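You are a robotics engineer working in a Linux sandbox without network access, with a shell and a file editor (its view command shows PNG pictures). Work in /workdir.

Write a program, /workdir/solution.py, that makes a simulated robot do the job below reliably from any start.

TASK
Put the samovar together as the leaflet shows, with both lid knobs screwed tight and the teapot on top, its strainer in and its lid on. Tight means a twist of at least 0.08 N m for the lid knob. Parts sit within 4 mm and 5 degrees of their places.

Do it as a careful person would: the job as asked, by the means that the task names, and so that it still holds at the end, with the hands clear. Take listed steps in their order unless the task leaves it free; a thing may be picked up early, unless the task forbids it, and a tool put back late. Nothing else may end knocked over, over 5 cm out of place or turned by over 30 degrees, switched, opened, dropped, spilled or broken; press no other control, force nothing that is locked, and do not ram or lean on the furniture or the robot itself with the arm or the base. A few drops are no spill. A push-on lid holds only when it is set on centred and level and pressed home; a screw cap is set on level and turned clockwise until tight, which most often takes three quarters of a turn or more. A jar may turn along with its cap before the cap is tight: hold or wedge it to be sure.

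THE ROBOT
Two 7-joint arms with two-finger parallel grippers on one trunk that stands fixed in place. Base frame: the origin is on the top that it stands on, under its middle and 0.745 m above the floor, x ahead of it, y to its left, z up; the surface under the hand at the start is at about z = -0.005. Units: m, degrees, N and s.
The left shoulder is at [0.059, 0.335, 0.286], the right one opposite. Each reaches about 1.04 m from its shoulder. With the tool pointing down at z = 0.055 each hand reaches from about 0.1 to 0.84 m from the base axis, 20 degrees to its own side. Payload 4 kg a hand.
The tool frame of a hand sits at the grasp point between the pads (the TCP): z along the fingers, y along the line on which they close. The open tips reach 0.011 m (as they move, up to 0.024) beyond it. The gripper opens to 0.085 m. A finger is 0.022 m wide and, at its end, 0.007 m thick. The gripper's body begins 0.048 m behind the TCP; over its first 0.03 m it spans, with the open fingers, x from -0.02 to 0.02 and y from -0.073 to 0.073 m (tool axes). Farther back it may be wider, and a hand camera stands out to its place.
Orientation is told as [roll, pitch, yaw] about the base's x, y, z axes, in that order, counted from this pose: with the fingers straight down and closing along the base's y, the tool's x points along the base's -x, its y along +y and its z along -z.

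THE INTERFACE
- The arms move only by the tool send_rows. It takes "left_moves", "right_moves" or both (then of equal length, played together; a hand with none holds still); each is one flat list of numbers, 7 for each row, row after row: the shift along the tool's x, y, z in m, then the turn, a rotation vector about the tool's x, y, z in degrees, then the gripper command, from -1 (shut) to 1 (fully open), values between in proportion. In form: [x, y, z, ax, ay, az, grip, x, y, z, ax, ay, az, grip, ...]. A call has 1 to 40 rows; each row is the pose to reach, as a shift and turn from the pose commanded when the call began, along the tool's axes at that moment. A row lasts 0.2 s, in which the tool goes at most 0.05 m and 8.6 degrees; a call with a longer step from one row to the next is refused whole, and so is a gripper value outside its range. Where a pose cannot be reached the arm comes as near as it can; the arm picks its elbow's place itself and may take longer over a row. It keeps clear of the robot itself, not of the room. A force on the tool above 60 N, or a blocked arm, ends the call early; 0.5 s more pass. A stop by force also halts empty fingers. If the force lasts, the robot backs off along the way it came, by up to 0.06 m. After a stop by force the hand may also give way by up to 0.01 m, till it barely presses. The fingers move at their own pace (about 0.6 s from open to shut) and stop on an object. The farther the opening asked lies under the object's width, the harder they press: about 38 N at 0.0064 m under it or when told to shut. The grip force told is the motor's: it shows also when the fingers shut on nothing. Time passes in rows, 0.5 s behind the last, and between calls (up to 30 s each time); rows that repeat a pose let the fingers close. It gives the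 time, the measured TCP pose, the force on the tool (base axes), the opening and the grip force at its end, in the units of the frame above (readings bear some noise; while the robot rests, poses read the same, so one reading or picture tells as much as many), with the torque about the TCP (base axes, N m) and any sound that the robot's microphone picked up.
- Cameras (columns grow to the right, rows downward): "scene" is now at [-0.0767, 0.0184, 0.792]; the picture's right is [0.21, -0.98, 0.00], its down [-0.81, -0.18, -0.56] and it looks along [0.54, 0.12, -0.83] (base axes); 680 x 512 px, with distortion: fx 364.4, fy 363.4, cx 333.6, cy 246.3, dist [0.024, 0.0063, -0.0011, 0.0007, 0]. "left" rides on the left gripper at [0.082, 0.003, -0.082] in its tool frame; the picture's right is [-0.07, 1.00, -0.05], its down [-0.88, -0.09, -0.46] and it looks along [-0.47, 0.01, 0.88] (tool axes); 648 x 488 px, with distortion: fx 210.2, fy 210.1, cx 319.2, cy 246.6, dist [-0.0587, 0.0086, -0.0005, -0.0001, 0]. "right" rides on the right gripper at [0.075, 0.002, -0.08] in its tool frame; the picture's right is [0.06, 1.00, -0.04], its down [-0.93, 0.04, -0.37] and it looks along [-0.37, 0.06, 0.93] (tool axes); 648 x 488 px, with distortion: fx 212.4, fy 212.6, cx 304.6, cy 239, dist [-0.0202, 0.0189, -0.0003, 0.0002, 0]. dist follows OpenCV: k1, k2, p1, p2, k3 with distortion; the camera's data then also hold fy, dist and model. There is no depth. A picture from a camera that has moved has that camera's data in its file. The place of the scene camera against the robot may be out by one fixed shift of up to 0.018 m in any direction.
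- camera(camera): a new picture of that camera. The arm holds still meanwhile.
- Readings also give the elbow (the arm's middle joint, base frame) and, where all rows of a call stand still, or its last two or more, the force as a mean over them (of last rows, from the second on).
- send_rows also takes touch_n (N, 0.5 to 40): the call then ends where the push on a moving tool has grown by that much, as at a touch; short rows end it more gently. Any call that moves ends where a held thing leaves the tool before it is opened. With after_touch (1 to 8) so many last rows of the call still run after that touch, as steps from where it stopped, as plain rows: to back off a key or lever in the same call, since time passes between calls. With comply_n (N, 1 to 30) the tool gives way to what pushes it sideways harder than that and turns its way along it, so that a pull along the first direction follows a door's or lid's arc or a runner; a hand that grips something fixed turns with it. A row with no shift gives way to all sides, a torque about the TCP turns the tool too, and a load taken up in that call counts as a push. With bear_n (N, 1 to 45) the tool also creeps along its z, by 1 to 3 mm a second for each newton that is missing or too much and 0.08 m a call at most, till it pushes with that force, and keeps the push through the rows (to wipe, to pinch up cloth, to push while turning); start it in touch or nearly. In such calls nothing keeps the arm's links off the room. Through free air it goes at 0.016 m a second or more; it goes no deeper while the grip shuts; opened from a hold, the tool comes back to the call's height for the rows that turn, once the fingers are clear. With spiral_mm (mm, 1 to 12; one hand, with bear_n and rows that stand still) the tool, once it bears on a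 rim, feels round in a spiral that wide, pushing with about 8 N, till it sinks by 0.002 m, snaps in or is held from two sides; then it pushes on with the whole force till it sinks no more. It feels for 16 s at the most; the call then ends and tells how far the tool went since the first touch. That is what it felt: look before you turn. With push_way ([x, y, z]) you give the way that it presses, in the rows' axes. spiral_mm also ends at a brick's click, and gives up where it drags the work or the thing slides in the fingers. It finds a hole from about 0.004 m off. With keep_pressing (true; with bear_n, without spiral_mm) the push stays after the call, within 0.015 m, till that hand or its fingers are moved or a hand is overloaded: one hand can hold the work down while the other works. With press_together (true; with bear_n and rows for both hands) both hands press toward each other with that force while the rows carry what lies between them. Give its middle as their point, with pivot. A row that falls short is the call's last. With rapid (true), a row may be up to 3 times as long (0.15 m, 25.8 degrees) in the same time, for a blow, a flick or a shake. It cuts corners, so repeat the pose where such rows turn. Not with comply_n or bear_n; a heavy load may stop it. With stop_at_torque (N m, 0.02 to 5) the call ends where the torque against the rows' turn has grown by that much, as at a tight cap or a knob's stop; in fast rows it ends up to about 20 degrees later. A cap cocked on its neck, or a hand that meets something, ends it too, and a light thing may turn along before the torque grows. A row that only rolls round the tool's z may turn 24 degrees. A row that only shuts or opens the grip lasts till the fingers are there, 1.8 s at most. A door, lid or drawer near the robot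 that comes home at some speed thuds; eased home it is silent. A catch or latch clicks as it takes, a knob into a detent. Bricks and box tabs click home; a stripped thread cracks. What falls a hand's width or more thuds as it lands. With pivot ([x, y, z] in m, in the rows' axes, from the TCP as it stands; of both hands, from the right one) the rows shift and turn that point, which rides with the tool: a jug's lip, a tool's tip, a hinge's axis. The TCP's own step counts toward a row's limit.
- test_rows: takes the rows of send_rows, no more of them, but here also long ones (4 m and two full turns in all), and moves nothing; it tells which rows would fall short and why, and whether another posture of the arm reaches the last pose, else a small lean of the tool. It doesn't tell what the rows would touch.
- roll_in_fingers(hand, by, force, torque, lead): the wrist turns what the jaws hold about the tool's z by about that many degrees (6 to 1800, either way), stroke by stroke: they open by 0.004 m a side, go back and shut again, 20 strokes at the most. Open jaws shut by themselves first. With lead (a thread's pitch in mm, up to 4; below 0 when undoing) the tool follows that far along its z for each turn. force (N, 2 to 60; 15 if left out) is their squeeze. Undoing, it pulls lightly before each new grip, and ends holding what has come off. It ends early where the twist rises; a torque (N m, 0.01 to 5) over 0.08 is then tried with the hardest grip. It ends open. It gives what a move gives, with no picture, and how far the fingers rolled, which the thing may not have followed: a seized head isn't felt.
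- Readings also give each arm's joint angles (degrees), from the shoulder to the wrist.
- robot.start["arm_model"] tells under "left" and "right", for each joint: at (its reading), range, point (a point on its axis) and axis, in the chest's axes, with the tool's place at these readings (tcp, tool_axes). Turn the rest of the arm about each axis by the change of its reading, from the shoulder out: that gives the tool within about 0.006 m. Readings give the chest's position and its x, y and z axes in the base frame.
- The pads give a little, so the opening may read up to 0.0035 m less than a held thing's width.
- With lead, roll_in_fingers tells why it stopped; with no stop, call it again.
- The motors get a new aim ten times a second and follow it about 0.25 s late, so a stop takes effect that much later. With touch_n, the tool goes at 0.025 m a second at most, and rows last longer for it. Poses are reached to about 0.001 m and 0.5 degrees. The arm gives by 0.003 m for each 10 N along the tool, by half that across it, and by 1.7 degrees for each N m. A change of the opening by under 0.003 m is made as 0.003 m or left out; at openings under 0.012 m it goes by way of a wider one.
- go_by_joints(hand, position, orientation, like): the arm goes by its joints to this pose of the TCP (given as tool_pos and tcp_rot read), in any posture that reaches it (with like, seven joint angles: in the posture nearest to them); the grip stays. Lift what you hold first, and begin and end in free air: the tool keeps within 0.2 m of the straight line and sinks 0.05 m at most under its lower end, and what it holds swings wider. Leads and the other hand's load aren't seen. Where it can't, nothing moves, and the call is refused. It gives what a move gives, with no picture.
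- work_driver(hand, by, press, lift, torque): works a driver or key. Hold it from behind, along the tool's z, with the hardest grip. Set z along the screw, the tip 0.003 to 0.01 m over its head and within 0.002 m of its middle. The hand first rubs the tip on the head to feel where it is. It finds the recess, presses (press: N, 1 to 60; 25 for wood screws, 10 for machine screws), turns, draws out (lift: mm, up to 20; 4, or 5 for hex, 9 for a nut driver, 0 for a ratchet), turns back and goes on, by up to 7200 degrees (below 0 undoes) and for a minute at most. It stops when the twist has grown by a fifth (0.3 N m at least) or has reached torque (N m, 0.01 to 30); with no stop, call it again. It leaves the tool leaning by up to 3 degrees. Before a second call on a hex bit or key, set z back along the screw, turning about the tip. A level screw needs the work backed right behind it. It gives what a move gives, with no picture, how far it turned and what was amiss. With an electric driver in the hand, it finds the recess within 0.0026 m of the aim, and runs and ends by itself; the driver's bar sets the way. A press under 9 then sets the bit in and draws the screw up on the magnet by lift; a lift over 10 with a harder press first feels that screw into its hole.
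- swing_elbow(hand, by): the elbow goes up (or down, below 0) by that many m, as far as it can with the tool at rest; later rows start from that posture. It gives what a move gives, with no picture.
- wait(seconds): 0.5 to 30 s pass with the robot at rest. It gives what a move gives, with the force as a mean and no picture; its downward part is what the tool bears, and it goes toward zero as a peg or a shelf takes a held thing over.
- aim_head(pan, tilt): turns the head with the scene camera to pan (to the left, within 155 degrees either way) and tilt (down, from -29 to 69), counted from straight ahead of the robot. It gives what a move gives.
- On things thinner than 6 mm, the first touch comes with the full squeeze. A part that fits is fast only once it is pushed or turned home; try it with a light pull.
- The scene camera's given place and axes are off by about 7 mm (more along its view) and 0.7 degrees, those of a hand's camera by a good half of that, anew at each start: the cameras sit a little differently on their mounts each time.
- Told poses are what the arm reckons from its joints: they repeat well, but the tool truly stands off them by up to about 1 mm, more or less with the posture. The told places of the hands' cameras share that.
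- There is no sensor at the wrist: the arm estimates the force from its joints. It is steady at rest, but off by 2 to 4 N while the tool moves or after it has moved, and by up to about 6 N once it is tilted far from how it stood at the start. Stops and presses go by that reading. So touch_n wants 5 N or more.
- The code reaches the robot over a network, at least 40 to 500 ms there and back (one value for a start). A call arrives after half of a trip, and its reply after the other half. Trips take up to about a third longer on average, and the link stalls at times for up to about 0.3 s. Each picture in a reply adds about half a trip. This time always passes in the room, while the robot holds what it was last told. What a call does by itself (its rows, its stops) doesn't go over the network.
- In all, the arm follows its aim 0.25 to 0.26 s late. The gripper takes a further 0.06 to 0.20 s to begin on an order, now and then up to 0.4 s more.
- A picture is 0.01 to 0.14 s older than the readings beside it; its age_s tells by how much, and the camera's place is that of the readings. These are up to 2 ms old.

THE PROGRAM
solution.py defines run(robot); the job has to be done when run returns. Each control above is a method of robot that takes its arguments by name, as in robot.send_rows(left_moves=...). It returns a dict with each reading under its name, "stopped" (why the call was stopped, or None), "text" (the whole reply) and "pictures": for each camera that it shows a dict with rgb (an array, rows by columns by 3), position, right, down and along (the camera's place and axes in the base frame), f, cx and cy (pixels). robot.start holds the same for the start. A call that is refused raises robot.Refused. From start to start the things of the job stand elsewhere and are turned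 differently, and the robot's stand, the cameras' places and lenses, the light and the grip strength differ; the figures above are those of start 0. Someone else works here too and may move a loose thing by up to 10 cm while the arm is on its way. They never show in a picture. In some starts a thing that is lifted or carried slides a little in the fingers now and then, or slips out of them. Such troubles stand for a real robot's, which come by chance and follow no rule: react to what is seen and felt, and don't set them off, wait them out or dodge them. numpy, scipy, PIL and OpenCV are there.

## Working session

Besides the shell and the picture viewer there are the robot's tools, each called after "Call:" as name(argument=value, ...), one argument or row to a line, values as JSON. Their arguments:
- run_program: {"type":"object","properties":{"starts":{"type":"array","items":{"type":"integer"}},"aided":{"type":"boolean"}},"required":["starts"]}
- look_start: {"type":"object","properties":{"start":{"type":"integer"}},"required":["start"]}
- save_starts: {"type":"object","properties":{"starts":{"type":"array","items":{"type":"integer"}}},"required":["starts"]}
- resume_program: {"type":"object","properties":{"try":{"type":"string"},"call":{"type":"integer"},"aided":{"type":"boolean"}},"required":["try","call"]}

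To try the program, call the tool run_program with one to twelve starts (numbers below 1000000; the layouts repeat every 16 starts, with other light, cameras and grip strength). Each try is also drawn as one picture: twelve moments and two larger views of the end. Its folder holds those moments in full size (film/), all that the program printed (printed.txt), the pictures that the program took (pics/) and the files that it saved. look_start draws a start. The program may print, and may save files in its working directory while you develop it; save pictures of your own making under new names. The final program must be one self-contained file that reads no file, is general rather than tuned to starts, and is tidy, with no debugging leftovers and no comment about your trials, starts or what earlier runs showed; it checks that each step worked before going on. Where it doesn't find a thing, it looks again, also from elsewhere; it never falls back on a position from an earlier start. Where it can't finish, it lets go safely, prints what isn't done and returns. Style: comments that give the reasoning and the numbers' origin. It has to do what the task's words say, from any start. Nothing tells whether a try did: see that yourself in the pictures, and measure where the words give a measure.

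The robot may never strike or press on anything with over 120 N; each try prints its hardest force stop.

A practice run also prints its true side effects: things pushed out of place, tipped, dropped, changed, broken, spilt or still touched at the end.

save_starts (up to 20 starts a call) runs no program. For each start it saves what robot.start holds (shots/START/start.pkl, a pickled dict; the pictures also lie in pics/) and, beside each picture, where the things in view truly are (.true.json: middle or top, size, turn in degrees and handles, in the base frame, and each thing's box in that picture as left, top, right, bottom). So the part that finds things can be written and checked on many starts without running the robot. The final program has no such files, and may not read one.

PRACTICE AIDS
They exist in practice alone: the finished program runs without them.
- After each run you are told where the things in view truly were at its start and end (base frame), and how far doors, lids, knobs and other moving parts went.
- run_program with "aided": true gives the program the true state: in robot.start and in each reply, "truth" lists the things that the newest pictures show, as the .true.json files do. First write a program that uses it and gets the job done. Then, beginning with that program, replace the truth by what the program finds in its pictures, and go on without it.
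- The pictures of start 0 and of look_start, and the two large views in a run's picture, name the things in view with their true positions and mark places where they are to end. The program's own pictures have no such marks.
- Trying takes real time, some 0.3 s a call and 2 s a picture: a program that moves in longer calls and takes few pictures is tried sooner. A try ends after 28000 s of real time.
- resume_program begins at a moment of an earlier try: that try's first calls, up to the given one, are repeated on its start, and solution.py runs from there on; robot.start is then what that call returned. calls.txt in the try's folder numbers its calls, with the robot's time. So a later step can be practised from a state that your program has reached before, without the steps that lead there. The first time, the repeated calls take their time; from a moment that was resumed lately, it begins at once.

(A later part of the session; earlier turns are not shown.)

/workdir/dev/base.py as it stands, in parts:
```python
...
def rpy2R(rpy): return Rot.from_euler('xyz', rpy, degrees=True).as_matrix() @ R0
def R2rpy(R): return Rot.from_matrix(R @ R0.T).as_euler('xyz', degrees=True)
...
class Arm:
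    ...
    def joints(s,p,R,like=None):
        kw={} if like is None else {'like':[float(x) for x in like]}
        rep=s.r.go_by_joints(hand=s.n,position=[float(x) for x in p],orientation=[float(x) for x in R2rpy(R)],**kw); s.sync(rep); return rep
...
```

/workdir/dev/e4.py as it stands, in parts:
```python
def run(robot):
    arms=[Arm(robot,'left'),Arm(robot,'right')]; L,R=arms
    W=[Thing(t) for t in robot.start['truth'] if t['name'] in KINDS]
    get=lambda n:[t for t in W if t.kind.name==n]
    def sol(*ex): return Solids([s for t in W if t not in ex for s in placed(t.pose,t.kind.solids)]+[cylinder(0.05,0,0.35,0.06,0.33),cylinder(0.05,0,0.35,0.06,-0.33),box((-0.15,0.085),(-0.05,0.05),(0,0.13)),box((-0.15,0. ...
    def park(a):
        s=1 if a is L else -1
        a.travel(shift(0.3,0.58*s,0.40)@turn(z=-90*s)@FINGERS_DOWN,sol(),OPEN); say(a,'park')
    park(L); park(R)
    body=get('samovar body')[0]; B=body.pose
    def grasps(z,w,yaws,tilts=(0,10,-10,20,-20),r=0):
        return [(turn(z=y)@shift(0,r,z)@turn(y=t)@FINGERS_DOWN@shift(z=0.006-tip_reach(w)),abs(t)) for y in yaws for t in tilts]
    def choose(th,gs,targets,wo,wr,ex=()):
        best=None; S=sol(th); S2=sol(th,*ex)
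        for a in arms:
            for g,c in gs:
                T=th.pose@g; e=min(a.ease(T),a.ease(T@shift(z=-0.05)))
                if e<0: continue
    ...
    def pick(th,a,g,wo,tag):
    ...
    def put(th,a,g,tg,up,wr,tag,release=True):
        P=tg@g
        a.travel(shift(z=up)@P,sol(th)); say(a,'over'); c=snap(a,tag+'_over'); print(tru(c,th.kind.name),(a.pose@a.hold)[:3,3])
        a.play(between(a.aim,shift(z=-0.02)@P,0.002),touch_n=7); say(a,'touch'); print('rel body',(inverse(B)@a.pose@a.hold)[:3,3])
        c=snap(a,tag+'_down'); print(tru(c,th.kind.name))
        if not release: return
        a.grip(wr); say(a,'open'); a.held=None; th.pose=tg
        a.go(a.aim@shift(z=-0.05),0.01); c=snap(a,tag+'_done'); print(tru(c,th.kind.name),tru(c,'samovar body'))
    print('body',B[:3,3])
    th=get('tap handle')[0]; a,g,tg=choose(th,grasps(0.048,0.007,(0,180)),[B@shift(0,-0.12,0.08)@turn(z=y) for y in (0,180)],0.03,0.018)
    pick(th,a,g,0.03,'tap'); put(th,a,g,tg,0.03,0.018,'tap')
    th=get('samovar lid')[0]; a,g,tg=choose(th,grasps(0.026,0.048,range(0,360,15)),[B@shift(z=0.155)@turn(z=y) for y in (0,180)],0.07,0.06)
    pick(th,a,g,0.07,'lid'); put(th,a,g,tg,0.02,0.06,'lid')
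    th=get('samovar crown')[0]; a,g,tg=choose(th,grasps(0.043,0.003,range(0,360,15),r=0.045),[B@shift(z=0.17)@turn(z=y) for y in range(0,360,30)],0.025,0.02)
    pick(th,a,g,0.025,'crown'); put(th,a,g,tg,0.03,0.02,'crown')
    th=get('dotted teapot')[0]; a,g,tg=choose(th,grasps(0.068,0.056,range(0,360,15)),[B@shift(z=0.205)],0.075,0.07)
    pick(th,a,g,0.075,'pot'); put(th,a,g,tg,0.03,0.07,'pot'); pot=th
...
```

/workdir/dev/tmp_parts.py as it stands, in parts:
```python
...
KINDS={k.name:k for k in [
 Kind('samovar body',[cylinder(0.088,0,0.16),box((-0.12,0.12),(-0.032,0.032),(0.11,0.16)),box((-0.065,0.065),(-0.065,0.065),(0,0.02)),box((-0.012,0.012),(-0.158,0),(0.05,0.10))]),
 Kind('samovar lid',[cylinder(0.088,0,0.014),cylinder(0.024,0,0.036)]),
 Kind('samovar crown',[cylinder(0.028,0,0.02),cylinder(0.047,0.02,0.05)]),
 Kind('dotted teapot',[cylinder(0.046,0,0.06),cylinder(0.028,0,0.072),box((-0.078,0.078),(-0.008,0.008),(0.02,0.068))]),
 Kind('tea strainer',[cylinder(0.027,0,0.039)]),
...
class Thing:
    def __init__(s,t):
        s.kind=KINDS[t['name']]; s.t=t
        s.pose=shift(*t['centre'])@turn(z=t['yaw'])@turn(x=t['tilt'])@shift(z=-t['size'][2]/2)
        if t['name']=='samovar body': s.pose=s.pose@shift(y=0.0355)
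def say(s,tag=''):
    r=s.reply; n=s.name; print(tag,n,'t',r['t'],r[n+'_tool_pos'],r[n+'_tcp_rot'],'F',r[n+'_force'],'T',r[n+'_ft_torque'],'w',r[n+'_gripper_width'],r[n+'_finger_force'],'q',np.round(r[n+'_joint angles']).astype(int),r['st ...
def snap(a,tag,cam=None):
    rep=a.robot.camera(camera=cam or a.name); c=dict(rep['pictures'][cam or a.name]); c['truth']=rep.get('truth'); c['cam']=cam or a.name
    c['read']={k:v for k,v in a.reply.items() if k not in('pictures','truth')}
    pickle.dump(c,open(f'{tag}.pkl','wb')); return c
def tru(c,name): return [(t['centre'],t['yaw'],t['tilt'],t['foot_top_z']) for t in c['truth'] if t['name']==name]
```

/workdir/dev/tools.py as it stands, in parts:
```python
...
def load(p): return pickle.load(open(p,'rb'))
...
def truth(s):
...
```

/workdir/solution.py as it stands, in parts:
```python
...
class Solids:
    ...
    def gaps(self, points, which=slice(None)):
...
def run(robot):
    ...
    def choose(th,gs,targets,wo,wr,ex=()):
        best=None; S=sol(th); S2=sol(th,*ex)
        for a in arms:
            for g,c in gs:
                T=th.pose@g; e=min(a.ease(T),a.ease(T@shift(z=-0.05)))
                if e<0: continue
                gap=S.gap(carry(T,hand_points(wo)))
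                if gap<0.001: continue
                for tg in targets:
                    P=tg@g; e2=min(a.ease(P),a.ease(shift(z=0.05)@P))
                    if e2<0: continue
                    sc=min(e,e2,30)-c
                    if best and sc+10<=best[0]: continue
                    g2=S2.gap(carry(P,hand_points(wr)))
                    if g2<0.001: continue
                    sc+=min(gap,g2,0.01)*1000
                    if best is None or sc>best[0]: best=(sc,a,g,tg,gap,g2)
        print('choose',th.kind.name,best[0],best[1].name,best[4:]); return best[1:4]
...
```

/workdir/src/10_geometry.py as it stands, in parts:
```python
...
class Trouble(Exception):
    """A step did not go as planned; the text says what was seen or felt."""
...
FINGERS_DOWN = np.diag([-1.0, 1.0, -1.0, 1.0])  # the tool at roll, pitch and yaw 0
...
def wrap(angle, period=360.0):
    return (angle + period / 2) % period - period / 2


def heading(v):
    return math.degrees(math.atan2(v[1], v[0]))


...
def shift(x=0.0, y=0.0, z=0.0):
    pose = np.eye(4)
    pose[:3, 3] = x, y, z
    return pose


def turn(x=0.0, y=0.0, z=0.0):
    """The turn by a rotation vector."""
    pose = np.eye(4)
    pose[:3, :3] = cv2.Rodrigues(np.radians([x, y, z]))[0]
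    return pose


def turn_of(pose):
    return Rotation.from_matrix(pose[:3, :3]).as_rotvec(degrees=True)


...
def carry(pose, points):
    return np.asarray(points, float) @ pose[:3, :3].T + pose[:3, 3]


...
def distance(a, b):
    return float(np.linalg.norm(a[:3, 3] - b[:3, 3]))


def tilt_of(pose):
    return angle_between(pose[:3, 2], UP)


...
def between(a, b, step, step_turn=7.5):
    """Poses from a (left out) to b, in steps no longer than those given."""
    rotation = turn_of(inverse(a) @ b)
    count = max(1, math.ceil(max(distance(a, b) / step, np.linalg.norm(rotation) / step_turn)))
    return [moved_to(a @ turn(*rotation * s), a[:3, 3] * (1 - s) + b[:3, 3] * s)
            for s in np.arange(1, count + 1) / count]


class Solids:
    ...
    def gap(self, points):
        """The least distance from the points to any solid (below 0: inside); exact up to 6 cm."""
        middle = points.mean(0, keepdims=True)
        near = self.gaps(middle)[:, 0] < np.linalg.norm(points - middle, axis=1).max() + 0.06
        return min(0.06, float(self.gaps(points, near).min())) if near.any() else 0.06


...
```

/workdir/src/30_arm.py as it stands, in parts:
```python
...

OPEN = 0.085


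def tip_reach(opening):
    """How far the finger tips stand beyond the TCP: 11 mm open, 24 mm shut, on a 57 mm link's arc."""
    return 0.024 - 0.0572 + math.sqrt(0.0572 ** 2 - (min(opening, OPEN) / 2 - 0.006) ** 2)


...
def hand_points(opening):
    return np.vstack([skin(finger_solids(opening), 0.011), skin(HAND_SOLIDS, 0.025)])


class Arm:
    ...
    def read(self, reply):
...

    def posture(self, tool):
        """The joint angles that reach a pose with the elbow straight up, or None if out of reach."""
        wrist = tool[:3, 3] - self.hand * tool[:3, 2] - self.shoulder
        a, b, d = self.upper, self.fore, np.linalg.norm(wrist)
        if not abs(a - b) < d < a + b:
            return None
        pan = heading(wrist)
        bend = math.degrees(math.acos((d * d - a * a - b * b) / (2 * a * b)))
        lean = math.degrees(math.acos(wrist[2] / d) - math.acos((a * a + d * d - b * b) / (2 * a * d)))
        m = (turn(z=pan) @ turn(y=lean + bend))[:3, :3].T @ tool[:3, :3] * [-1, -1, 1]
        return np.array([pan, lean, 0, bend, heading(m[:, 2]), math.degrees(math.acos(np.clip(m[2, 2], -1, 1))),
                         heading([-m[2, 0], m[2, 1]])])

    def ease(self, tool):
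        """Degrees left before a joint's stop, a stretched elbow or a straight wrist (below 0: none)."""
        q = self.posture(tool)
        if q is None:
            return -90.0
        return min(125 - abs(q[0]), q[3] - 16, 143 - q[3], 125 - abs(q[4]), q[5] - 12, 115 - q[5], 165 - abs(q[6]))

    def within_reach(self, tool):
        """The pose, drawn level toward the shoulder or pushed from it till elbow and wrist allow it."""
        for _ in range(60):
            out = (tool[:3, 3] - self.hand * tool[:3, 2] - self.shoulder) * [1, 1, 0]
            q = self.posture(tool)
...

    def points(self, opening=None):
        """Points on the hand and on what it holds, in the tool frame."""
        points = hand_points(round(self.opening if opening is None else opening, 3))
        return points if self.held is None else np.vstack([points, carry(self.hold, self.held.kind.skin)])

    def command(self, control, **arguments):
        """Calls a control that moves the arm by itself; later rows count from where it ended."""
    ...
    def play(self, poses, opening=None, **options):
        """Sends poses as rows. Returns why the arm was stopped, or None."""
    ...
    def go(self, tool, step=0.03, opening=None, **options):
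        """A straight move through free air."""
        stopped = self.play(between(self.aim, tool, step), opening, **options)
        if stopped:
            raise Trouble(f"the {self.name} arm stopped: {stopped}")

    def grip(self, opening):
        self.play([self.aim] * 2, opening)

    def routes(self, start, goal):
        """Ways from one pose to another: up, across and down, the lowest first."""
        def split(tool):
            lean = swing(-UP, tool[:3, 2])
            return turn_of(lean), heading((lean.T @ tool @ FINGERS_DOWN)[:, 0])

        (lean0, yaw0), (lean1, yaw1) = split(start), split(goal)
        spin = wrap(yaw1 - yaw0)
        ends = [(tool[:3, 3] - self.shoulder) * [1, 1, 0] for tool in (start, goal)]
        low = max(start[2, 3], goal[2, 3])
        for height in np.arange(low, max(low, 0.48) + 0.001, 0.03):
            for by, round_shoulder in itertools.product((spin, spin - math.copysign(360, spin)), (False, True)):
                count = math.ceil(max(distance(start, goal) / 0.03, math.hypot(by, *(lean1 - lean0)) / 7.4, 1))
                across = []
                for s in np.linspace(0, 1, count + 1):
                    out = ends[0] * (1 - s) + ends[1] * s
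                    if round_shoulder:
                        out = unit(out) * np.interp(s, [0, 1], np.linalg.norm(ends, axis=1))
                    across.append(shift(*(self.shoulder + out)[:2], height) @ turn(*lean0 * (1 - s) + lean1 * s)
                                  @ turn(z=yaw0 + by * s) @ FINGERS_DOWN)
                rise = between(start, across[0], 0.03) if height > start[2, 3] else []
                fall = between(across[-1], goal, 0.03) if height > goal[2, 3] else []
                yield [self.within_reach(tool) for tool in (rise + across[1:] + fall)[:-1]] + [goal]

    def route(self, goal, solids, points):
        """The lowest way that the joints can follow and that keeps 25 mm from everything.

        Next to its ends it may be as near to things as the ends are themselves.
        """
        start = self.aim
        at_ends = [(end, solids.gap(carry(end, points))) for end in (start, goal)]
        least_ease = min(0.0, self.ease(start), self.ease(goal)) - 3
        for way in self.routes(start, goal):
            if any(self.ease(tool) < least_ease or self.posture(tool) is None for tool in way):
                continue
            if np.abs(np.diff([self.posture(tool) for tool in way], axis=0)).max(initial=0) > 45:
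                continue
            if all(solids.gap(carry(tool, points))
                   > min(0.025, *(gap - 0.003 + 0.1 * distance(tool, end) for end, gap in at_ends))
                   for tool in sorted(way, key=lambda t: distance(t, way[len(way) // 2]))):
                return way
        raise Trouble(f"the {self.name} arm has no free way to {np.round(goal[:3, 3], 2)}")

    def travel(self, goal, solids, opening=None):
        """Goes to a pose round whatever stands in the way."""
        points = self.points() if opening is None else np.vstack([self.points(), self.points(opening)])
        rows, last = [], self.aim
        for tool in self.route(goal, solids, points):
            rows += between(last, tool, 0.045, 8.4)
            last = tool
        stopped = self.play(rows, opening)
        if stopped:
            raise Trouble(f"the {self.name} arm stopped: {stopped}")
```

View /workdir/tmp/a.png

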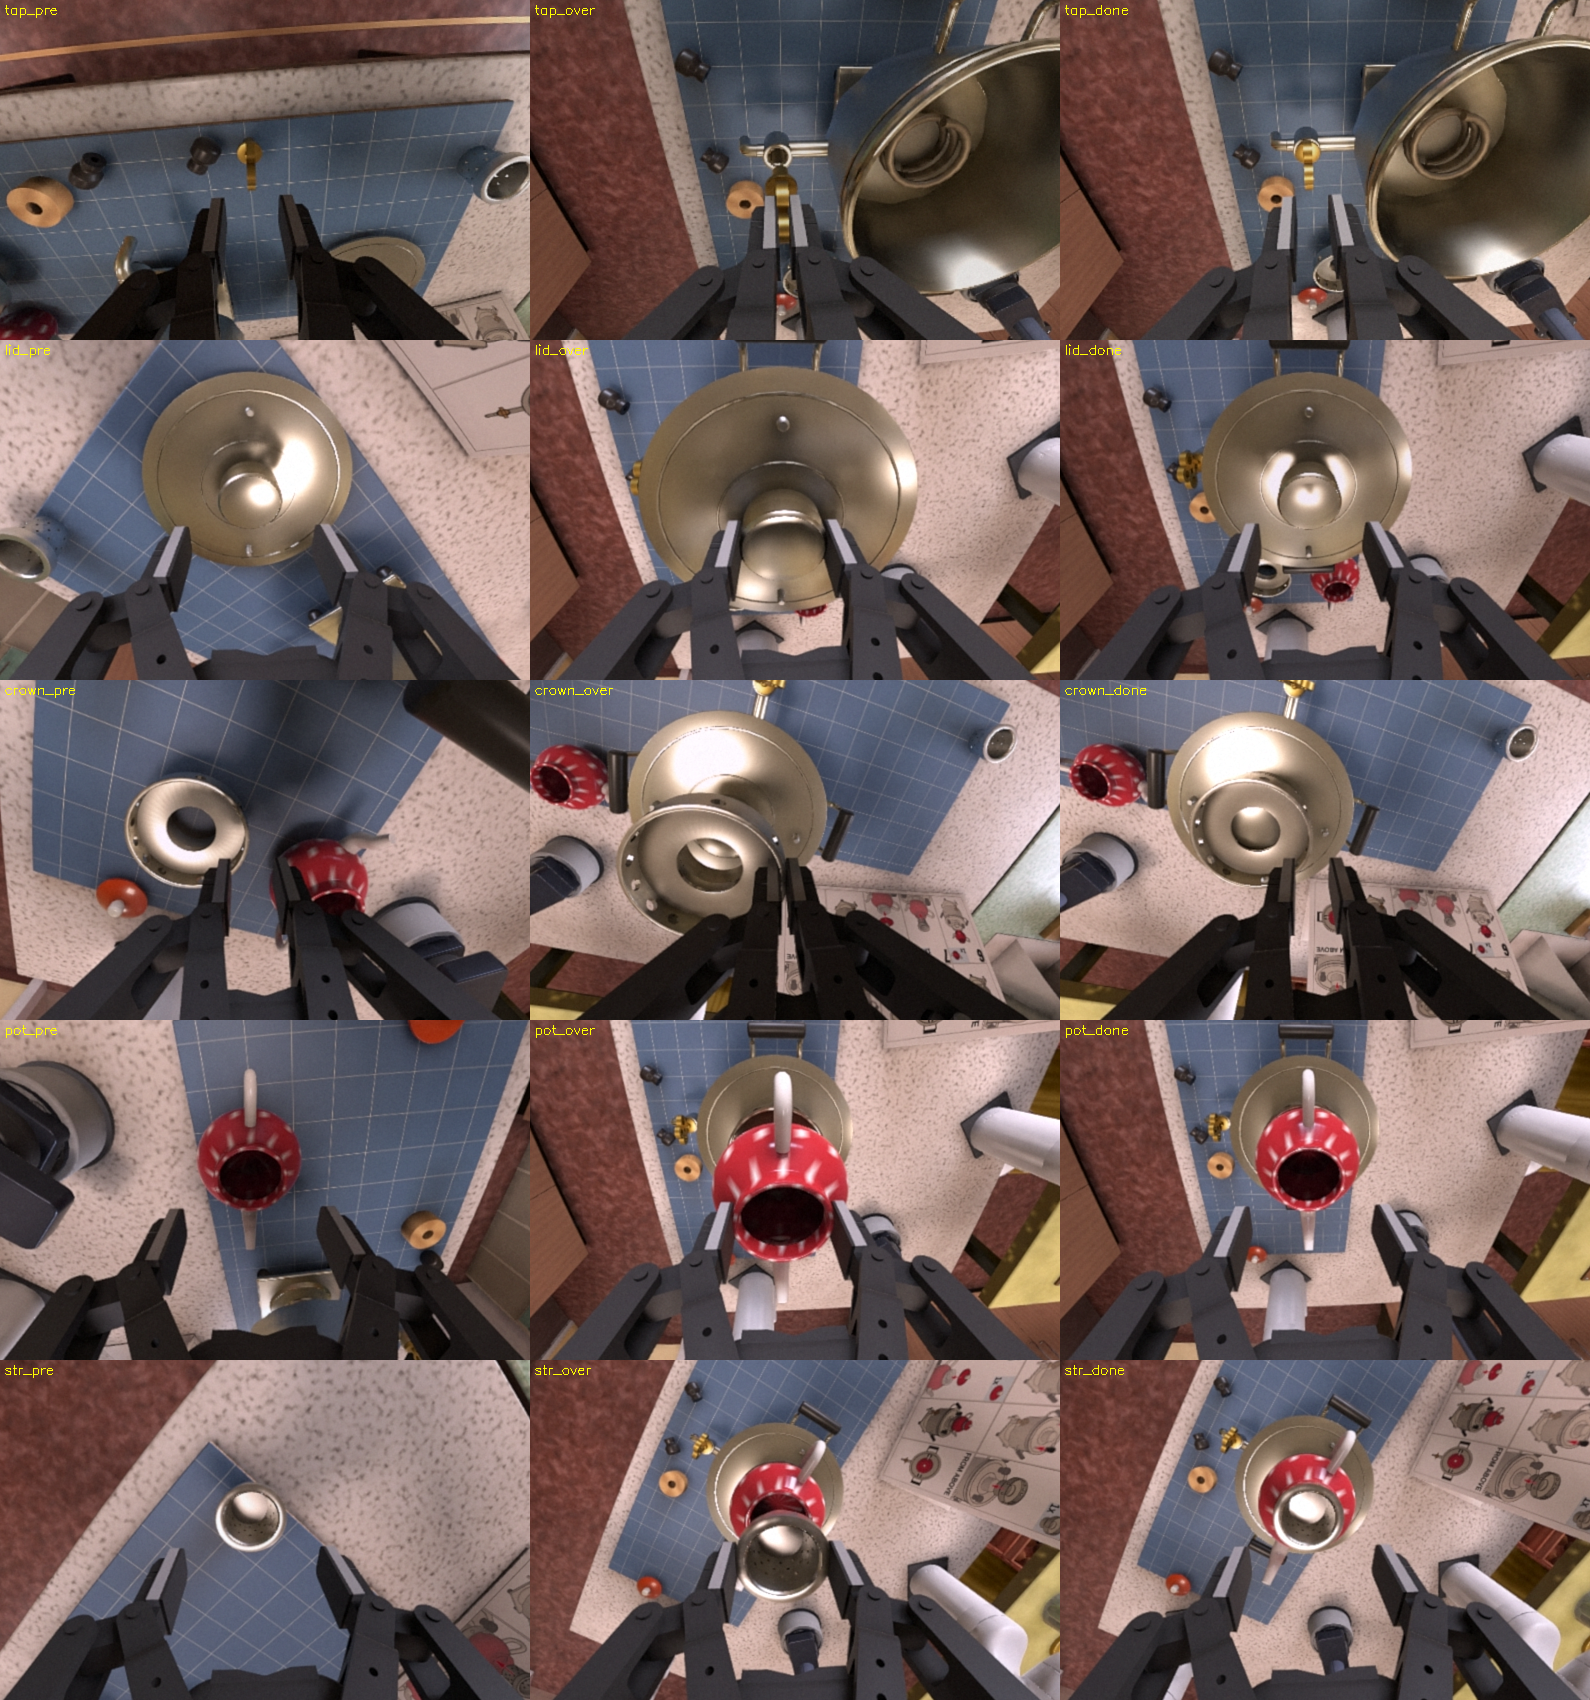

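```bash
cd /workdir && sed -n 26,36p runs/007_start14/calls.txt; sed -i "s/turn(x=t\['tilt'\])/turn(y=-t['tilt'])/" dev/tmp_parts.py; python3 - <<'EOF'
s=open('dev/e4.py').read()
head=s[:s.index("    print('body',B")]
head=head.replace("robot.start['truth']","robot.camera(camera='scene')['truth']").replace("    park(L); park(R)\n","    park(R); W=[Thing(t) for t in robot.camera(camera='scene')['truth'] if t['name'] in KINDS]\n")
open('dev/e5.py','w').write(head+'''
    lid=get('samovar lid')[0]
    for i,th in enumerate(get('lid knob')):
        print(th.t)
        stage=B@shift(-0.24,-0.06,0)
        gs=[(shift(z=0.02)@turn(y=t)@turn(z=y)@FINGERS_DOWN@shift(z=0.004-tip_reach(0.025)),abs(abs(t)-45)) for t in (40,45,50,55,-40,-45,-50,-55) for y in (0,180)]
        a,g,tg=choose(th,gs,[stage@turn(z=y) for y in range(0,360,15)],0.045,0.04)
        pick(th,a,g,0.045,f'k{i}a'); put(th,a,g,tg,0.012,0.045,f'k{i}a')
        c=snap(a,'x'); th.pose=min([Thing(t) for t in c['truth'] if t['name']=='lid knob'],key=lambda t:distance(t.pose,tg)).pose
        stud=lid.pose@shift(0.062*(1-2*i),0,0.02)
        a,g,tg=choose(th,grasps(0.019,0.025,range(0,360,30),(0,)),[stud@turn(z=y) for y in range(0,360,30)],0.045,0.035)
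        pick(th,a,g,0.045,f'k{i}b'); put(th,a,g,tg,0.02,0.035,f'k{i}b',False)
        for k in range(6):
            if i==0 and k==0:
                a.play([a.aim@turn(z=20*j) for j in range(1,7)],bear_n=5); say(a,'turn')
            else:
                a.command('roll_in_fingers',by=360,force=20,torque=0.15,lead=1.0); say(a,'roll'); print(a.reply['text'][-300:] if k==1 else '')
            c=snap(a,f'k{i}r{k}'); print(tru(c,'lid knob'),tru(c,'samovar lid'))
            if a.reply['stopped']: break
        a.grip(0.04); a.held=None; th.pose=stud; a.go(a.aim@shift(z=-0.05)); snap(a,f'k{i}end')
''')
EOF
cat src/10_geometry.py src/30_arm.py dev/tmp_parts.py dev/e5.py > solution.py
```

```text
26 69.6 s camera
27 74.2 s send_rows
28 74.6 s camera
29 78.4 s send_rows
30 78.8 s camera
31 80.5 s send_rows
32 82.6 s send_rows
33 83.1 s camera
34 87.5 s send_rows
35 87.9 s camera
36 90.0 s send_rows
```

Call:
resume_program(
  try="007_start14",
  call=32,
  aided=true,
)

```text
start 14: the program crashed; ended at 91 s after 3 calls; force stops 0; side effects: none; picture: runs/008_start14/film.png
truly, at the start (base frame, m): tap handle middle [0.588, 0.079, 0.035], turned -134.0 degrees; samovar lid middle [0.547, -0.178, 0.021], turned 95.0 degrees; samovar crown middle [0.252, 0.196, 0.028], turned 56.0 degrees; dotted teapot middle [0.161, 0.109, 0.039], turned -47.0 degrees; tea strainer middle [0.738, -0.11, 0.022], turned -179.0 degrees; teapot lid middle [0.19, 0.314, 0.017], turned -145.0 degrees; lid knob middle [0.472, 0.167, 0.015], turned 4.0 degrees; lid knob middle [0.555, 0.103, 0.015], turned -164.0 degrees; samovar body middle [0.399, 0.019, 0.083], turned 139.0 degrees; wooden block middle [0.405, 0.185, 0.013], turned -131.0 degrees; blue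 board middle [0.415, 0.037, -0.002], turned 139.0 degrees; samovar leaflet middle [0.461, -0.414, 0.127], turned 147.0 degrees
truly, at the end (base frame, m): tap handle middle [0.455, 0.083, 0.107], turned 139.0 degrees; samovar lid middle [0.376, -0.007, 0.174], turned 139.0 degrees; samovar crown middle [0.252, 0.196, 0.028], turned 56.0 degrees; dotted teapot middle [0.161, 0.109, 0.039], turned -47.0 degrees; tea strainer middle [0.738, -0.11, 0.022], turned -179.0 degrees; teapot lid middle [0.19, 0.314, 0.017], turned -145.0 degrees; lid knob middle [0.472, 0.167, 0.015], turned 4.0 degrees; lid knob middle [0.555, 0.103, 0.015], turned -165.0 degrees; gherkin middle [0.037, -0.556, 0.161], turned -91.0 degrees; gherkin middle [0.021, -0.531, 0.163], turned -51.0 degrees; open gherkin jar middle [0.017, -0.551, 0.173], turned -131.0 degrees; gherkin middle [0.013, -0.572, 0.16], turned -131.0 degrees; gherkin middle [-0.003, -0.547, 0.164], turned -11.0 degrees; samovar leaflet middle [0.461, -0.414, 0.127], turned 147.0 degrees
park right t 90.2 [0.3037, -0.5798, 0.3998] [0.1, 0.0, 90.1] F [0.4, 0.5, -1.3] T [-0.38, 0.03, 0.09] w 0.0853 0.1 q [-17   4  32  85  -2  91 -41] None {}
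Traceback (most recent call last):
  File "solution.py", line 397, in run
    body=get('samovar body')[0]; B=body.pose
         ~~~~~~~~~~~~~~~~~~~^^^
IndexError: list index out of range
```

```bash
cd /workdir && python3 - <<'EOF'
s=open('dev/e5.py').read()
s=s.replace("    body=get('samovar body')[0]","""    for t in [dict(name='samovar body',centre=[0.399,0.019,0.083],yaw=139,tilt=0,size=[0,0,0.16]),dict(name='blue board',centre=[0.415,0.037,-0.0015],yaw=139,tilt=0,size=[0,0,0.009]),dict(name='wooden block',centre=[0.405,0.185,0.013],yaw=139,tilt=0,size=[0,0,0.02])]:
        if not get(t['name']): W.append(Thing(t))
    body=get('samovar body')[0]""")
open('dev/e5.py','w').write(s)
EOF
cat src/10_geometry.py src/30_arm.py dev/tmp_parts.py dev/e5.py > solution.py
```

```text
(no output)
```

Call:
resume_program(
  try="007_start14",
  call=32,
  aided=true,
)

```text
start 14: the program crashed; ended at 91 s after 3 calls; force stops 0; side effects: none; picture: runs/009_start14/film.png
truly, at the start (base frame, m): tap handle middle [0.588, 0.079, 0.035], turned -134.0 degrees; samovar lid middle [0.547, -0.178, 0.021], turned 95.0 degrees; samovar crown middle [0.252, 0.196, 0.028], turned 56.0 degrees; dotted teapot middle [0.161, 0.109, 0.039], turned -47.0 degrees; tea strainer middle [0.738, -0.11, 0.022], turned -179.0 degrees; teapot lid middle [0.19, 0.314, 0.017], turned -145.0 degrees; lid knob middle [0.472, 0.167, 0.015], turned 4.0 degrees; lid knob middle [0.555, 0.103, 0.015], turned -164.0 degrees; samovar body middle [0.399, 0.019, 0.083], turned 139.0 degrees; wooden block middle [0.405, 0.185, 0.013], turned -131.0 degrees; blue board middle [0.415, 0.037, -0.002], turned 139.0 degrees; samovar leaflet middle [0.461, -0.414, 0.127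], turned 147.0 degrees
truly, at the end (base frame, m): tap handle middle [0.455, 0.083, 0.107], turned 139.0 degrees; samovar lid middle [0.376, -0.007, 0.174], turned 139.0 degrees; samovar crown middle [0.252, 0.196, 0.028], turned 56.0 degrees; dotted teapot middle [0.161, 0.109, 0.039], turned -47.0 degrees; tea strainer middle [0.738, -0.11, 0.022], turned -179.0 degrees; teapot lid middle [0.19, 0.314, 0.017], turned -145.0 degrees; lid knob middle [0.472, 0.167, 0.015], turned 4.0 degrees; lid knob middle [0.555, 0.103, 0.015], turned -165.0 degrees; gherkin middle [0.037, -0.556, 0.161], turned -91.0 degrees; gherkin middle [0.021, -0.531, 0.163], turned -51.0 degrees; open gherkin jar middle [0.017, -0.551, 0.173], turned -131.0 degrees; gherkin middle [0.013, -0.572, 0.16], turned -131.0 degrees; gherkin middle [-0.003, -0.547, 0.164], turned -11.0 degrees; samovar leaflet middle [0.461, -0.414, 0.127], turned 147.0 degrees
park right t 90.2 [0.3037, -0.5798, 0.3998] [0.1, 0.0, 90.1] F [0.4, 0.5, -1.3] T [-0.38, 0.03, 0.09] w 0.0853 0.1 q [-17   4  32  85  -2  91 -41] None {}
{'name': 'lid knob', 'centre': [0.472, 0.167, 0.015], 'size': [0.025, 0.025, 0.03], 'yaw': 4.0, 'tilt': 90, 'foot_top_z': [0.003, 0.028]}
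choose lid knob 30.720094949194795 right (0.001717919483780861, 0.01036158762872219)
Traceback (most recent call last):
  File "solution.py", line 448, in run
    pick(th,a,g,0.045,f'k{i}a'); put(th,a,g,tg,0.012,0.045,f'k{i}a')
    ~~~~^^^^^^^^^^^^^^^^^^^^^^^
  File "solution.py", line 425, in pick
    a.travel(T@shift(z=-0.05),sol(),wo); say(a,'pre'); c=snap(a,tag+'_pre')
    ~~~~~~~~^^^^^^^^^^^^^^^^^^^^^^^^^^^
  File "solution.py", line 351, in travel
    for tool in self.route(goal, solids, points):
                ~~~~~~~~~~^^^^^^^^^^^^^^^^^^^^^^
  File "solution.py", line 345, in route
    raise Trouble(f"the {self.name} arm has no free way to {np.round(goal[:3, 3], 2)}")
<run_path>.Trouble: the right arm has no free way to [0.42 0.16 0.06]
```

```bash
cd /workdir && python3 - <<'EOF'
s=open('src/30_arm.py').read()
a=s.index("    def posture(self, tool):"); b=s.index("    def points(self")
s=s[:a]+'''    def posture(self, tool):
        """The joint angles for a pose, with the elbow straight up. A wrist out of reach is drawn in level."""
        x, y, z = tool[:3, 3] - self.hand * tool[:3, 2] - self.shoulder
        a, b = self.upper, self.fore
        shortest, longest = (math.sqrt(a * a + b * b + 2 * a * b * math.cos(math.radians(bend)))
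                             for bend in (JOINTS_HIGH[3] + 1, JOINTS_LOW[3] - 1))
        d = min(max(math.sqrt(x * x + y * y + z * z), shortest), longest)
        pan = heading([x, y])
        bend = math.degrees(math.acos((d * d - a * a - b * b) / (2 * a * b)))
        lean = math.degrees(math.acos(min(z / d, 1)) - math.acos((a * a + d * d - b * b) / (2 * a * d)))
        m = (turn(z=pan) @ turn(y=lean + bend))[:3, :3].T @ tool[:3, :3] * [-1, -1, 1]
        return np.array([pan, lean, 0, bend, heading(m[:, 2]), math.degrees(math.acos(np.clip(m[2, 2], -1, 1))),
                         heading([-m[2, 0], m[2, 1]])])

    def pose_at(self, q):
        return (shift(*self.shoulder) @ turn(z=q[0]) @ turn(y=q[1]) @ shift(z=self.upper) @ turn(y=q[3])
                @ shift(z=self.fore) @ turn(z=q[4]) @ turn(y=q[5]) @ shift(z=self.hand) @ turn(z=q[6] + 180))

    def ease(self, tool):
        """Degrees left before the first joint leaves its working range (below 0: out of reach)."""
        q = self.posture(tool)
        return float(np.minimum(q - JOINTS_LOW, JOINTS_HIGH - q).min())

'''+s[b:]
a=s.index("    def routes(self")
s=s[:a]+'''    def route(self, goal, solids, points):
        """The lowest way up, across and down that keeps clear of everything: by 25 mm if there is one.

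        Across, the joints move evenly, so none meets its stop and an upright load stays upright.
        Next to its ends the way may be as near to things as the ends are themselves.
        """
        def column(end, last_joint):
            postures = [self.posture(shift(z=z) @ end) for z in np.arange(0, max(0.5 - end[2, 3], 0.01), 0.03)]
            for q in postures:
                q[6] = last_joint + wrap(q[6] - last_joint)
            low, high = np.minimum(JOINTS_LOW, postures[0]), np.maximum(JOINTS_HIGH, postures[0])
            postures = np.clip(postures, low, high)
            return postures, [end] + [self.pose_at(q) for q in postures[1:]]

        def clear(poses, margin):
            return all(solids.gap(carry(tool, points))
                       > min(margin, *(gap - 0.003 + 0.1 * distance(tool, end) for end, gap in ends))
                       for tool in poses)

        ends = [(end, solids.gap(carry(end, points))) for end in (self.aim, goal)]
        over_start, rise = column(self.aim, self.joints[6] * self.signs[6])
        over_goal, fall = column(goal, self.posture(goal)[6])
        for margin in (0.025, 0.012, 0.005):
            heights = [range(len(list(itertools.takewhile(lambda tool: clear([tool], margin), poses))))
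                       for poses in (rise, fall)]
            for i, j in sorted(itertools.product(*heights), key=sum):
                qa, qb = over_start[i], over_goal[j]
                count = math.ceil(max(np.abs(qb - qa)[:4].max() / 1.2, np.abs(qb - qa).max() / 2.5, 1))
                if not clear((self.pose_at(qa + (qb - qa) * s) for s in (0.5, 0.25, 0.75, 0.1, 0.9)), margin):
                    continue
                across = [self.pose_at(qa + (qb - qa) * k / count) for k in range(1, count)]
                if clear(across, margin):
                    return rise[1:i + 1] + across + fall[j::-1]
        raise Trouble(f"the {self.name} arm has no free way to {np.round(goal[:3, 3], 2)}")

    def travel(self, goal, solids, opening=None):
        """Goes to a pose round whatever stands in the way."""
        points = self.points() if opening is None else np.vstack([self.points(), self.points(opening)])
        fine = [self.aim]
        for tool in self.route(goal, solids, points):
            fine += between(fine[-1], tool, 0.006, 1.2)
        rows = [self.aim]
        for tool, following in zip(fine[1:], fine[2:]):  # as few rows as their limits allow
            if distance(rows[-1], following) > 0.04 or np.linalg.norm(turn_of(rows[-1].T @ following * ROTATION)) > 8.4:
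                rows.append(tool)
        stopped = self.play(rows[1:] + [goal], opening)
        if stopped:
            raise Trouble(f"the {self.name} arm stopped: {stopped}")


'''
s=s.replace("np.linalg.norm(turn_of(rows[-1].T @ following * ROTATION)) > 8.4","angle_apart(rows[-1], following) > 8.4")
s=s.replace("OPEN = 0.085\n","""OPEN = 0.085
# The joints' working ranges: short of their stops, of a stretched elbow and of a straight wrist.
JOINTS_LOW = np.array([-125, -60, -90, 16, -125, 12, -165])
JOINTS_HIGH = np.array([125, 120, 90, 143, 125, 114, 165])
""")
open('src/30_arm.py','w').write(s)
s=open('src/10_geometry.py').read()
s=s.replace("def tilt_of(",'''def angle_apart(a, b):
    return math.degrees(math.acos(np.clip((np.sum(a[:3, :3] * b[:3, :3]) - 1) / 2, -1, 1)))


def tilt_of(''')
open('src/10_geometry.py','w').write(s)
EOF
cat src/10_geometry.py src/30_arm.py dev/tmp_parts.py dev/e5.py > solution.py
```

```text
(no output)
```

Call:
resume_program(
  try="007_start14",
  call=32,
  aided=true,
)

```text
start 14: the program crashed; ended at 89 s after 3 calls; force stops 0; side effects: none; picture: runs/010_start14/film.png
truly, at the start (base frame, m): tap handle middle [0.588, 0.079, 0.035], turned -134.0 degrees; samovar lid middle [0.547, -0.178, 0.021], turned 95.0 degrees; samovar crown middle [0.252, 0.196, 0.028], turned 56.0 degrees; dotted teapot middle [0.161, 0.109, 0.039], turned -47.0 degrees; tea strainer middle [0.738, -0.11, 0.022], turned -179.0 degrees; teapot lid middle [0.19, 0.314, 0.017], turned -145.0 degrees; lid knob middle [0.472, 0.167, 0.015], turned 4.0 degrees; lid knob middle [0.555, 0.103, 0.015], turned -164.0 degrees; samovar body middle [0.399, 0.019, 0.083], turned 139.0 degrees; wooden block middle [0.405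, 0.185, 0.013], turned -131.0 degrees; blue board middle [0.415, 0.037, -0.002], turned 139.0 degrees; samovar leaflet middle [0.461, -0.414, 0.127], turned 147.0 degrees
truly, at the end (base frame, m): tap handle middle [0.455, 0.083, 0.107], turned 139.0 degrees; samovar lid middle [0.376, -0.007, 0.174], turned 139.0 degrees; samovar crown middle [0.252, 0.196, 0.028], turned 56.0 degrees; dotted teapot middle [0.161, 0.109, 0.039], turned -47.0 degrees; tea strainer middle [0.738, -0.11, 0.022], turned -179.0 degrees; teapot lid middle [0.19, 0.314, 0.017], turned -145.0 degrees; lid knob middle [0.472, 0.167, 0.015], turned 4.0 degrees; lid knob middle [0.555, 0.103, 0.015], turned -165.0 degrees; gherkin middle [0.037, -0.556, 0.161], turned -91.0 degrees; gherkin middle [0.021, -0.531, 0.163], turned -51.0 degrees; open gherkin jar middle [0.017, -0.551, 0.173], turned -131.0 degrees; gherkin middle [0.013, -0.572, 0.16], turned -131.0 degrees; gherkin middle [-0.003, -0.547, 0.164], turned -11.0 degrees; samovar leaflet middle [0.461, -0.414, 0.127], turned 147.0 degrees
park right t 88.6 [0.3037, -0.5802, 0.4001] [0.1, -0.2, 90.6] F [-0.5, 0.3, -1.3] T [-0.24, -0.04, 0.02] w 0.0853 0.1 q [-29   5  19  85  -2  91 -42] None {}
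{'name': 'lid knob', 'centre': [0.472, 0.167, 0.015], 'size': [0.025, 0.025, 0.03], 'yaw': 4.0, 'tilt': 90, 'foot_top_z': [0.003, 0.028]}
choose lid knob 30.720094949194795 right (0.001717919483780861, 0.01036158762872219)
Traceback (most recent call last):
  File "solution.py", line 442, in run
    pick(th,a,g,0.045,f'k{i}a'); put(th,a,g,tg,0.012,0.045,f'k{i}a')
    ~~~~^^^^^^^^^^^^^^^^^^^^^^^
  File "solution.py", line 419, in pick
    a.travel(T@shift(z=-0.05),sol(),wo); say(a,'pre'); c=snap(a,tag+'_pre')
    ~~~~~~~~^^^^^^^^^^^^^^^^^^^^^^^^^^^
  File "solution.py", line 342, in travel
    for tool in self.route(goal, solids, points):
                ~~~~~~~~~~^^^^^^^^^^^^^^^^^^^^^^
  File "solution.py", line 336, in route
    raise Trouble(f"the {self.name} arm has no free way to {np.round(goal[:3, 3], 2)}")
<run_path>.Trouble: the right arm has no free way to [0.42 0.16 0.06]
```

```bash
cd /workdir && python3 - <<'EOF'
s=open('dev/e5.py').read()
s=s.replace("gap=S.gap(carry(T,hand_points(wo)))","gap=min(S.gap(carry(X,hand_points(wo))) for X in [T]+[shift(z=z)@T@shift(z=-0.05) for z in (0,0.04,0.08,0.12)])")
open('dev/e5.py','w').write(s)
EOF
cat src/10_geometry.py src/30_arm.py dev/tmp_parts.py dev/e5.py > solution.py
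```

```text
(no output)
```

Call:
resume_program(
  try="007_start14",
  call=32,
  aided=true,
)

```text
start 14: the program crashed; ended at 89 s after 3 calls; force stops 0; side effects: none; picture: runs/011_start14/film.png
truly, at the start (base frame, m): tap handle middle [0.588, 0.079, 0.035], turned -134.0 degrees; samovar lid middle [0.547, -0.178, 0.021], turned 95.0 degrees; samovar crown middle [0.252, 0.196, 0.028], turned 56.0 degrees; dotted teapot middle [0.161, 0.109, 0.039], turned -47.0 degrees; tea strainer middle [0.738, -0.11, 0.022], turned -179.0 degrees; teapot lid middle [0.19, 0.314, 0.017], turned -145.0 degrees; lid knob middle [0.472, 0.167, 0.015], turned 4.0 degrees; lid knob middle [0.555, 0.103, 0.015], turned -164.0 degrees; samovar body middle [0.399, 0.019, 0.083], turned 139.0 degrees; wooden block middle [0.405, 0.185, 0.013], turned -131.0 degrees; blue board middle [0.415, 0.037, -0.002], turned 139.0 degrees; samovar leaflet middle [0.461, -0.414, 0.127], turned 147.0 degrees
truly, at the end (base frame, m): tap handle middle [0.455, 0.083, 0.107], turned 139.0 degrees; samovar lid middle [0.376, -0.007, 0.174], turned 139.0 degrees; samovar crown middle [0.252, 0.196, 0.028], turned 56.0 degrees; dotted teapot middle [0.161, 0.109, 0.039], turned -47.0 degrees; tea strainer middle [0.738, -0.11, 0.022], turned -179.0 degrees; teapot lid middle [0.19, 0.314, 0.017], turned -145.0 degrees; lid knob middle [0.472, 0.167, 0.015], turned 4.0 degrees; lid knob middle [0.555, 0.103, 0.015], turned -165.0 degrees; gherkin middle [0.037, -0.556, 0.161], turned -91.0 degrees; gherkin middle [0.021, -0.531, 0.163], turned -51.0 degrees; open gherkin jar middle [0.017, -0.551, 0.173], turned -131.0 degrees; gherkin middle [0.013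, -0.572, 0.16], turned -131.0 degrees; gherkin middle [-0.003, -0.547, 0.164], turned -11.0 degrees; samovar leaflet middle [0.461, -0.414, 0.127], turned 147.0 degrees
park right t 88.6 [0.3037, -0.5802, 0.4001] [0.1, -0.2, 90.6] F [-0.5, 0.3, -1.3] T [-0.24, -0.04, 0.02] w 0.0853 0.1 q [-29   5  19  85  -2  91 -42] None {}
{'name': 'lid knob', 'centre': [0.472, 0.167, 0.015], 'size': [0.025, 0.025, 0.03], 'yaw': 4.0, 'tilt': 90, 'foot_top_z': [0.003, 0.028]}
choose lid knob 30.720094949194795 right (0.001717919483780861, 0.01036158762872219)
Traceback (most recent call last):
  File "solution.py", line 442, in run
    pick(th,a,g,0.045,f'k{i}a'); put(th,a,g,tg,0.012,0.045,f'k{i}a')
    ~~~~^^^^^^^^^^^^^^^^^^^^^^^
  File "solution.py", line 419, in pick
    a.travel(T@shift(z=-0.05),sol(),wo); say(a,'pre'); c=snap(a,tag+'_pre')
    ~~~~~~~~^^^^^^^^^^^^^^^^^^^^^^^^^^^
  File "solution.py", line 342, in travel
    for tool in self.route(goal, solids, points):
                ~~~~~~~~~~^^^^^^^^^^^^^^^^^^^^^^
  File "solution.py", line 336, in route
    raise Trouble(f"the {self.name} arm has no free way to {np.round(goal[:3, 3], 2)}")
<run_path>.Trouble: the right arm has no free way to [0.42 0.16 0.06]
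```

```bash
cd /workdir; sed 's/stopped in row \([0-9]*\).*/STOP\1/; s/ None {}//' runs/011_start14/printed.txt | grep -vE "^(lift|open)" | cut -c1-330 | head -40
```

```text
park right t 88.6 [0.3037, -0.5802, 0.4001] [0.1, -0.2, 90.6] F [-0.5, 0.3, -1.3] T [-0.24, -0.04, 0.02] w 0.0853 0.1 q [-29   5  19  85  -2  91 -42]
{'name': 'lid knob', 'centre': [0.472, 0.167, 0.015], 'size': [0.025, 0.025, 0.03], 'yaw': 4.0, 'tilt': 90, 'foot_top_z': [0.003, 0.028]}
choose lid knob 30.720094949194795 right (0.001717919483780861, 0.01036158762872219)
Traceback (most recent call last):
  File "solution.py", line 442, in run
    pick(th,a,g,0.045,f'k{i}a'); put(th,a,g,tg,0.012,0.045,f'k{i}a')
    ~~~~^^^^^^^^^^^^^^^^^^^^^^^
  File "solution.py", line 419, in pick
    a.travel(T@shift(z=-0.05),sol(),wo); say(a,'pre'); c=snap(a,tag+'_pre')
    ~~~~~~~~^^^^^^^^^^^^^^^^^^^^^^^^^^^
  File "solution.py", line 342, in travel
    for tool in self.route(goal, solids, points):
                ~~~~~~~~~~^^^^^^^^^^^^^^^^^^^^^^
  File "solution.py", line 336, in route
    raise Trouble(f"the {self.name} arm has no free way to {np.round(goal[:3, 3], 2)}")
<run_path>.Trouble: the right arm has no free way to [0.42 0.16 0.06]
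```

```bash
cd /workdir && cat > dev/fake.py <<'EOF'
import pickle,sys,json,numpy as np
sys.path.insert(0,'/workdir'); sys.path.insert(0,'/workdir/dev')
from scipy.spatial.transform import Rotation as Rot
import base
class Fake:
    class Refused(Exception): pass
    def __init__(s,n):
        s.start=pickle.load(open(f'/workdir/shots/{n}/start.pkl','rb')); s.r=dict(s.start)
        import tools
        s.start['truth']=s.r['truth']=[t for v in tools.truth(n).values() for t in v]
    def send_rows(s,left_moves=None,right_moves=None,**kw):
        h='left' if left_moves else 'right'; rows=np.reshape(left_moves or right_moves,(-1,7))
        p=np.array(s.r[h+'_tool_pos']); R=base.rpy2R(s.r[h+'_tcp_rot'])
        prev=np.zeros(7)
        for r in rows:
            assert np.linalg.norm(r[:3]-prev[:3])<0.05
            prev=r
        s.r=dict(s.r); p=p+R@r[:3]; R=R@Rot.from_rotvec(r[3:6],degrees=True).as_matrix()
        s.r[h+'_tool_pos']=list(p.round(4).tolist()); s.r[h+'_tcp_rot']=base.R2rpy(R).round(2).tolist(); s.r[h+'_gripper_width']=float((r[6]+1)*0.0425)
        q=base.posture(h,p,R)
        if q is not None: s.r[h+'_joint angles']=list(q)
        s.r['t']+=0.2*len(rows)+0.7
        return s.r
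    def camera(s,camera): return s.r
EOF
cd tmp; python3 - <<'EOF'
import sys; sys.path.insert(0,'../dev')
from fake import *
import solution as S, traceback
try: S.run(Fake(14))
except S.Trouble as e:
    tb=e.__traceback__
    while tb.tb_next: tb=tb.tb_next
    v=tb.tb_frame.f_locals
    print(v['heights'],v['over_start'],v['over_goal'][[0,5,-1]],[g for _,g in v['ends']])
    for t in v['fall']: 
        g=v['solids'].gaps(S.carry(t,v['points'])); print(t[:3,3],g.min(),g.min(1).argmin(),v['points'][g.min(0).argmin()])
EOF
```

```text
park right t 8.0 [0.3, -0.58, 0.4] [0.0, -0.0, 90.0] F [0.0, 0.0, 0.0] T [0.0, 0.0, 0.0] w 0.085 0.0 q [-46   4   0  85   0  91 -44] None {'arm_model': {'left': {'at': [-20.78, 11.04, -45.72, 94.06, 8.03, 78.3, 153.94], 'range': [[-175.0, 175.0], [-126.0, 126.0], [-175.0, 175.0], [2.0, 145.0], [-175.0, 175.0], [-117.0, 117.0], [-175.0, 175.0]], 'point': [[0.06, 0.33, -0.1283], [0.0581, 0.335, 0.0], [0.0935, 0.3553, 0.2065], [0.1285, 0.3638, 0.4139], [0.3093, 0.2684, 0.3725], [0.4024, 0.2227, 0.351], [0.4023, 0.2225, 0.1836]], 'axis': [[0.0, 0.0, -1.0], [-0.3547, 0.935, 0.0], [0.179, 0.0679, 0.9815], [0.4094, 0.902, -0.1371], [0.8797, -0.4301, -0.2028], [0.4391, 0.8984, -0.0003], [-0.0002, -0.0003, -1.0]], 'slides': [False, False, False, False, False, False, False], 'tcp': [0.4023, 0.2225, 0.0415], 'tool_axes': [[-1.0, -0.0003, 0.0002], [-0.0003, 1.0, -0.0003], [-0.0002, -0.0003, -1.0]]}, 'right': {'at': [19.25, 10.88, -22.6, 84.49, 4.23, 85.39, 138.13], 'range': [[-175.0, 175.0], [-126.0, 126.0], [-175.0, 175.0], [2.0, 145.0], [-175.0, 175.0], [-117.0, 117.0], [-175.0, 175.0]], 'point': [[0.06, -0.33, -0.1283], [0.0618, -0.3351, 0.0], [0.1014, -0.328, 0.2066], [0.1346, -0.3101, 0.4137], [0.2853, -0.1668, 0.3977], [0.3638, -0.0963, 0.3893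], [0.364, -0.0961, 0.2218]], 'axis': [[0.0, 0.0, 1.0], [-0.3297, 0.9441, 0.0], [-0.1782, -0.0622, -0.982], [-0.6608, 0.7471, 0.0725], [-0.7429, -0.6647, 0.0792], [-0.6669, 0.7452, -0.001], [-0.0015, -0.0001, 1.0]], 'slides': [False, False, False, False, False, False, False], 'tcp': [0.3642, -0.0961, 0.0798], 'tool_axes': [[-1.0, 0.0007, -0.0015], [0.0007, 1.0, 0.0001], [0.0015, 0.0001, -1.0]]}}}
{'name': 'lid knob', 'centre': [0.472, 0.167, 0.015], 'size': [0.025, 0.025, 0.03], 'yaw': 4.0, 'tilt': 90, 'foot_top_z': [0.003, 0.028], 'box': [417, 222, 429, 237]}Traceback (most recent call last):
  File "<stdin>", line 4, in <module>
  File "/workdir/solution.py", line 441, in run
    a,g,tg=choose(th,gs,[stage@turn(z=y) for y in range(0,360,15)],0.045,0.04)
           ~~~~~~^^^^^^^^^^^^^^^^^^^^^^^^^^^^^^^^^^^^^^^^^^^^^^^^^^^^^^^^^^^^^
  File "/workdir/solution.py", line 413, in choose
    print('choose',th.kind.name,best[0],best[1].name,best[4:]); return best[1:4]
                                ~~~~^^^
TypeError: 'NoneType' object is not subscriptable
```

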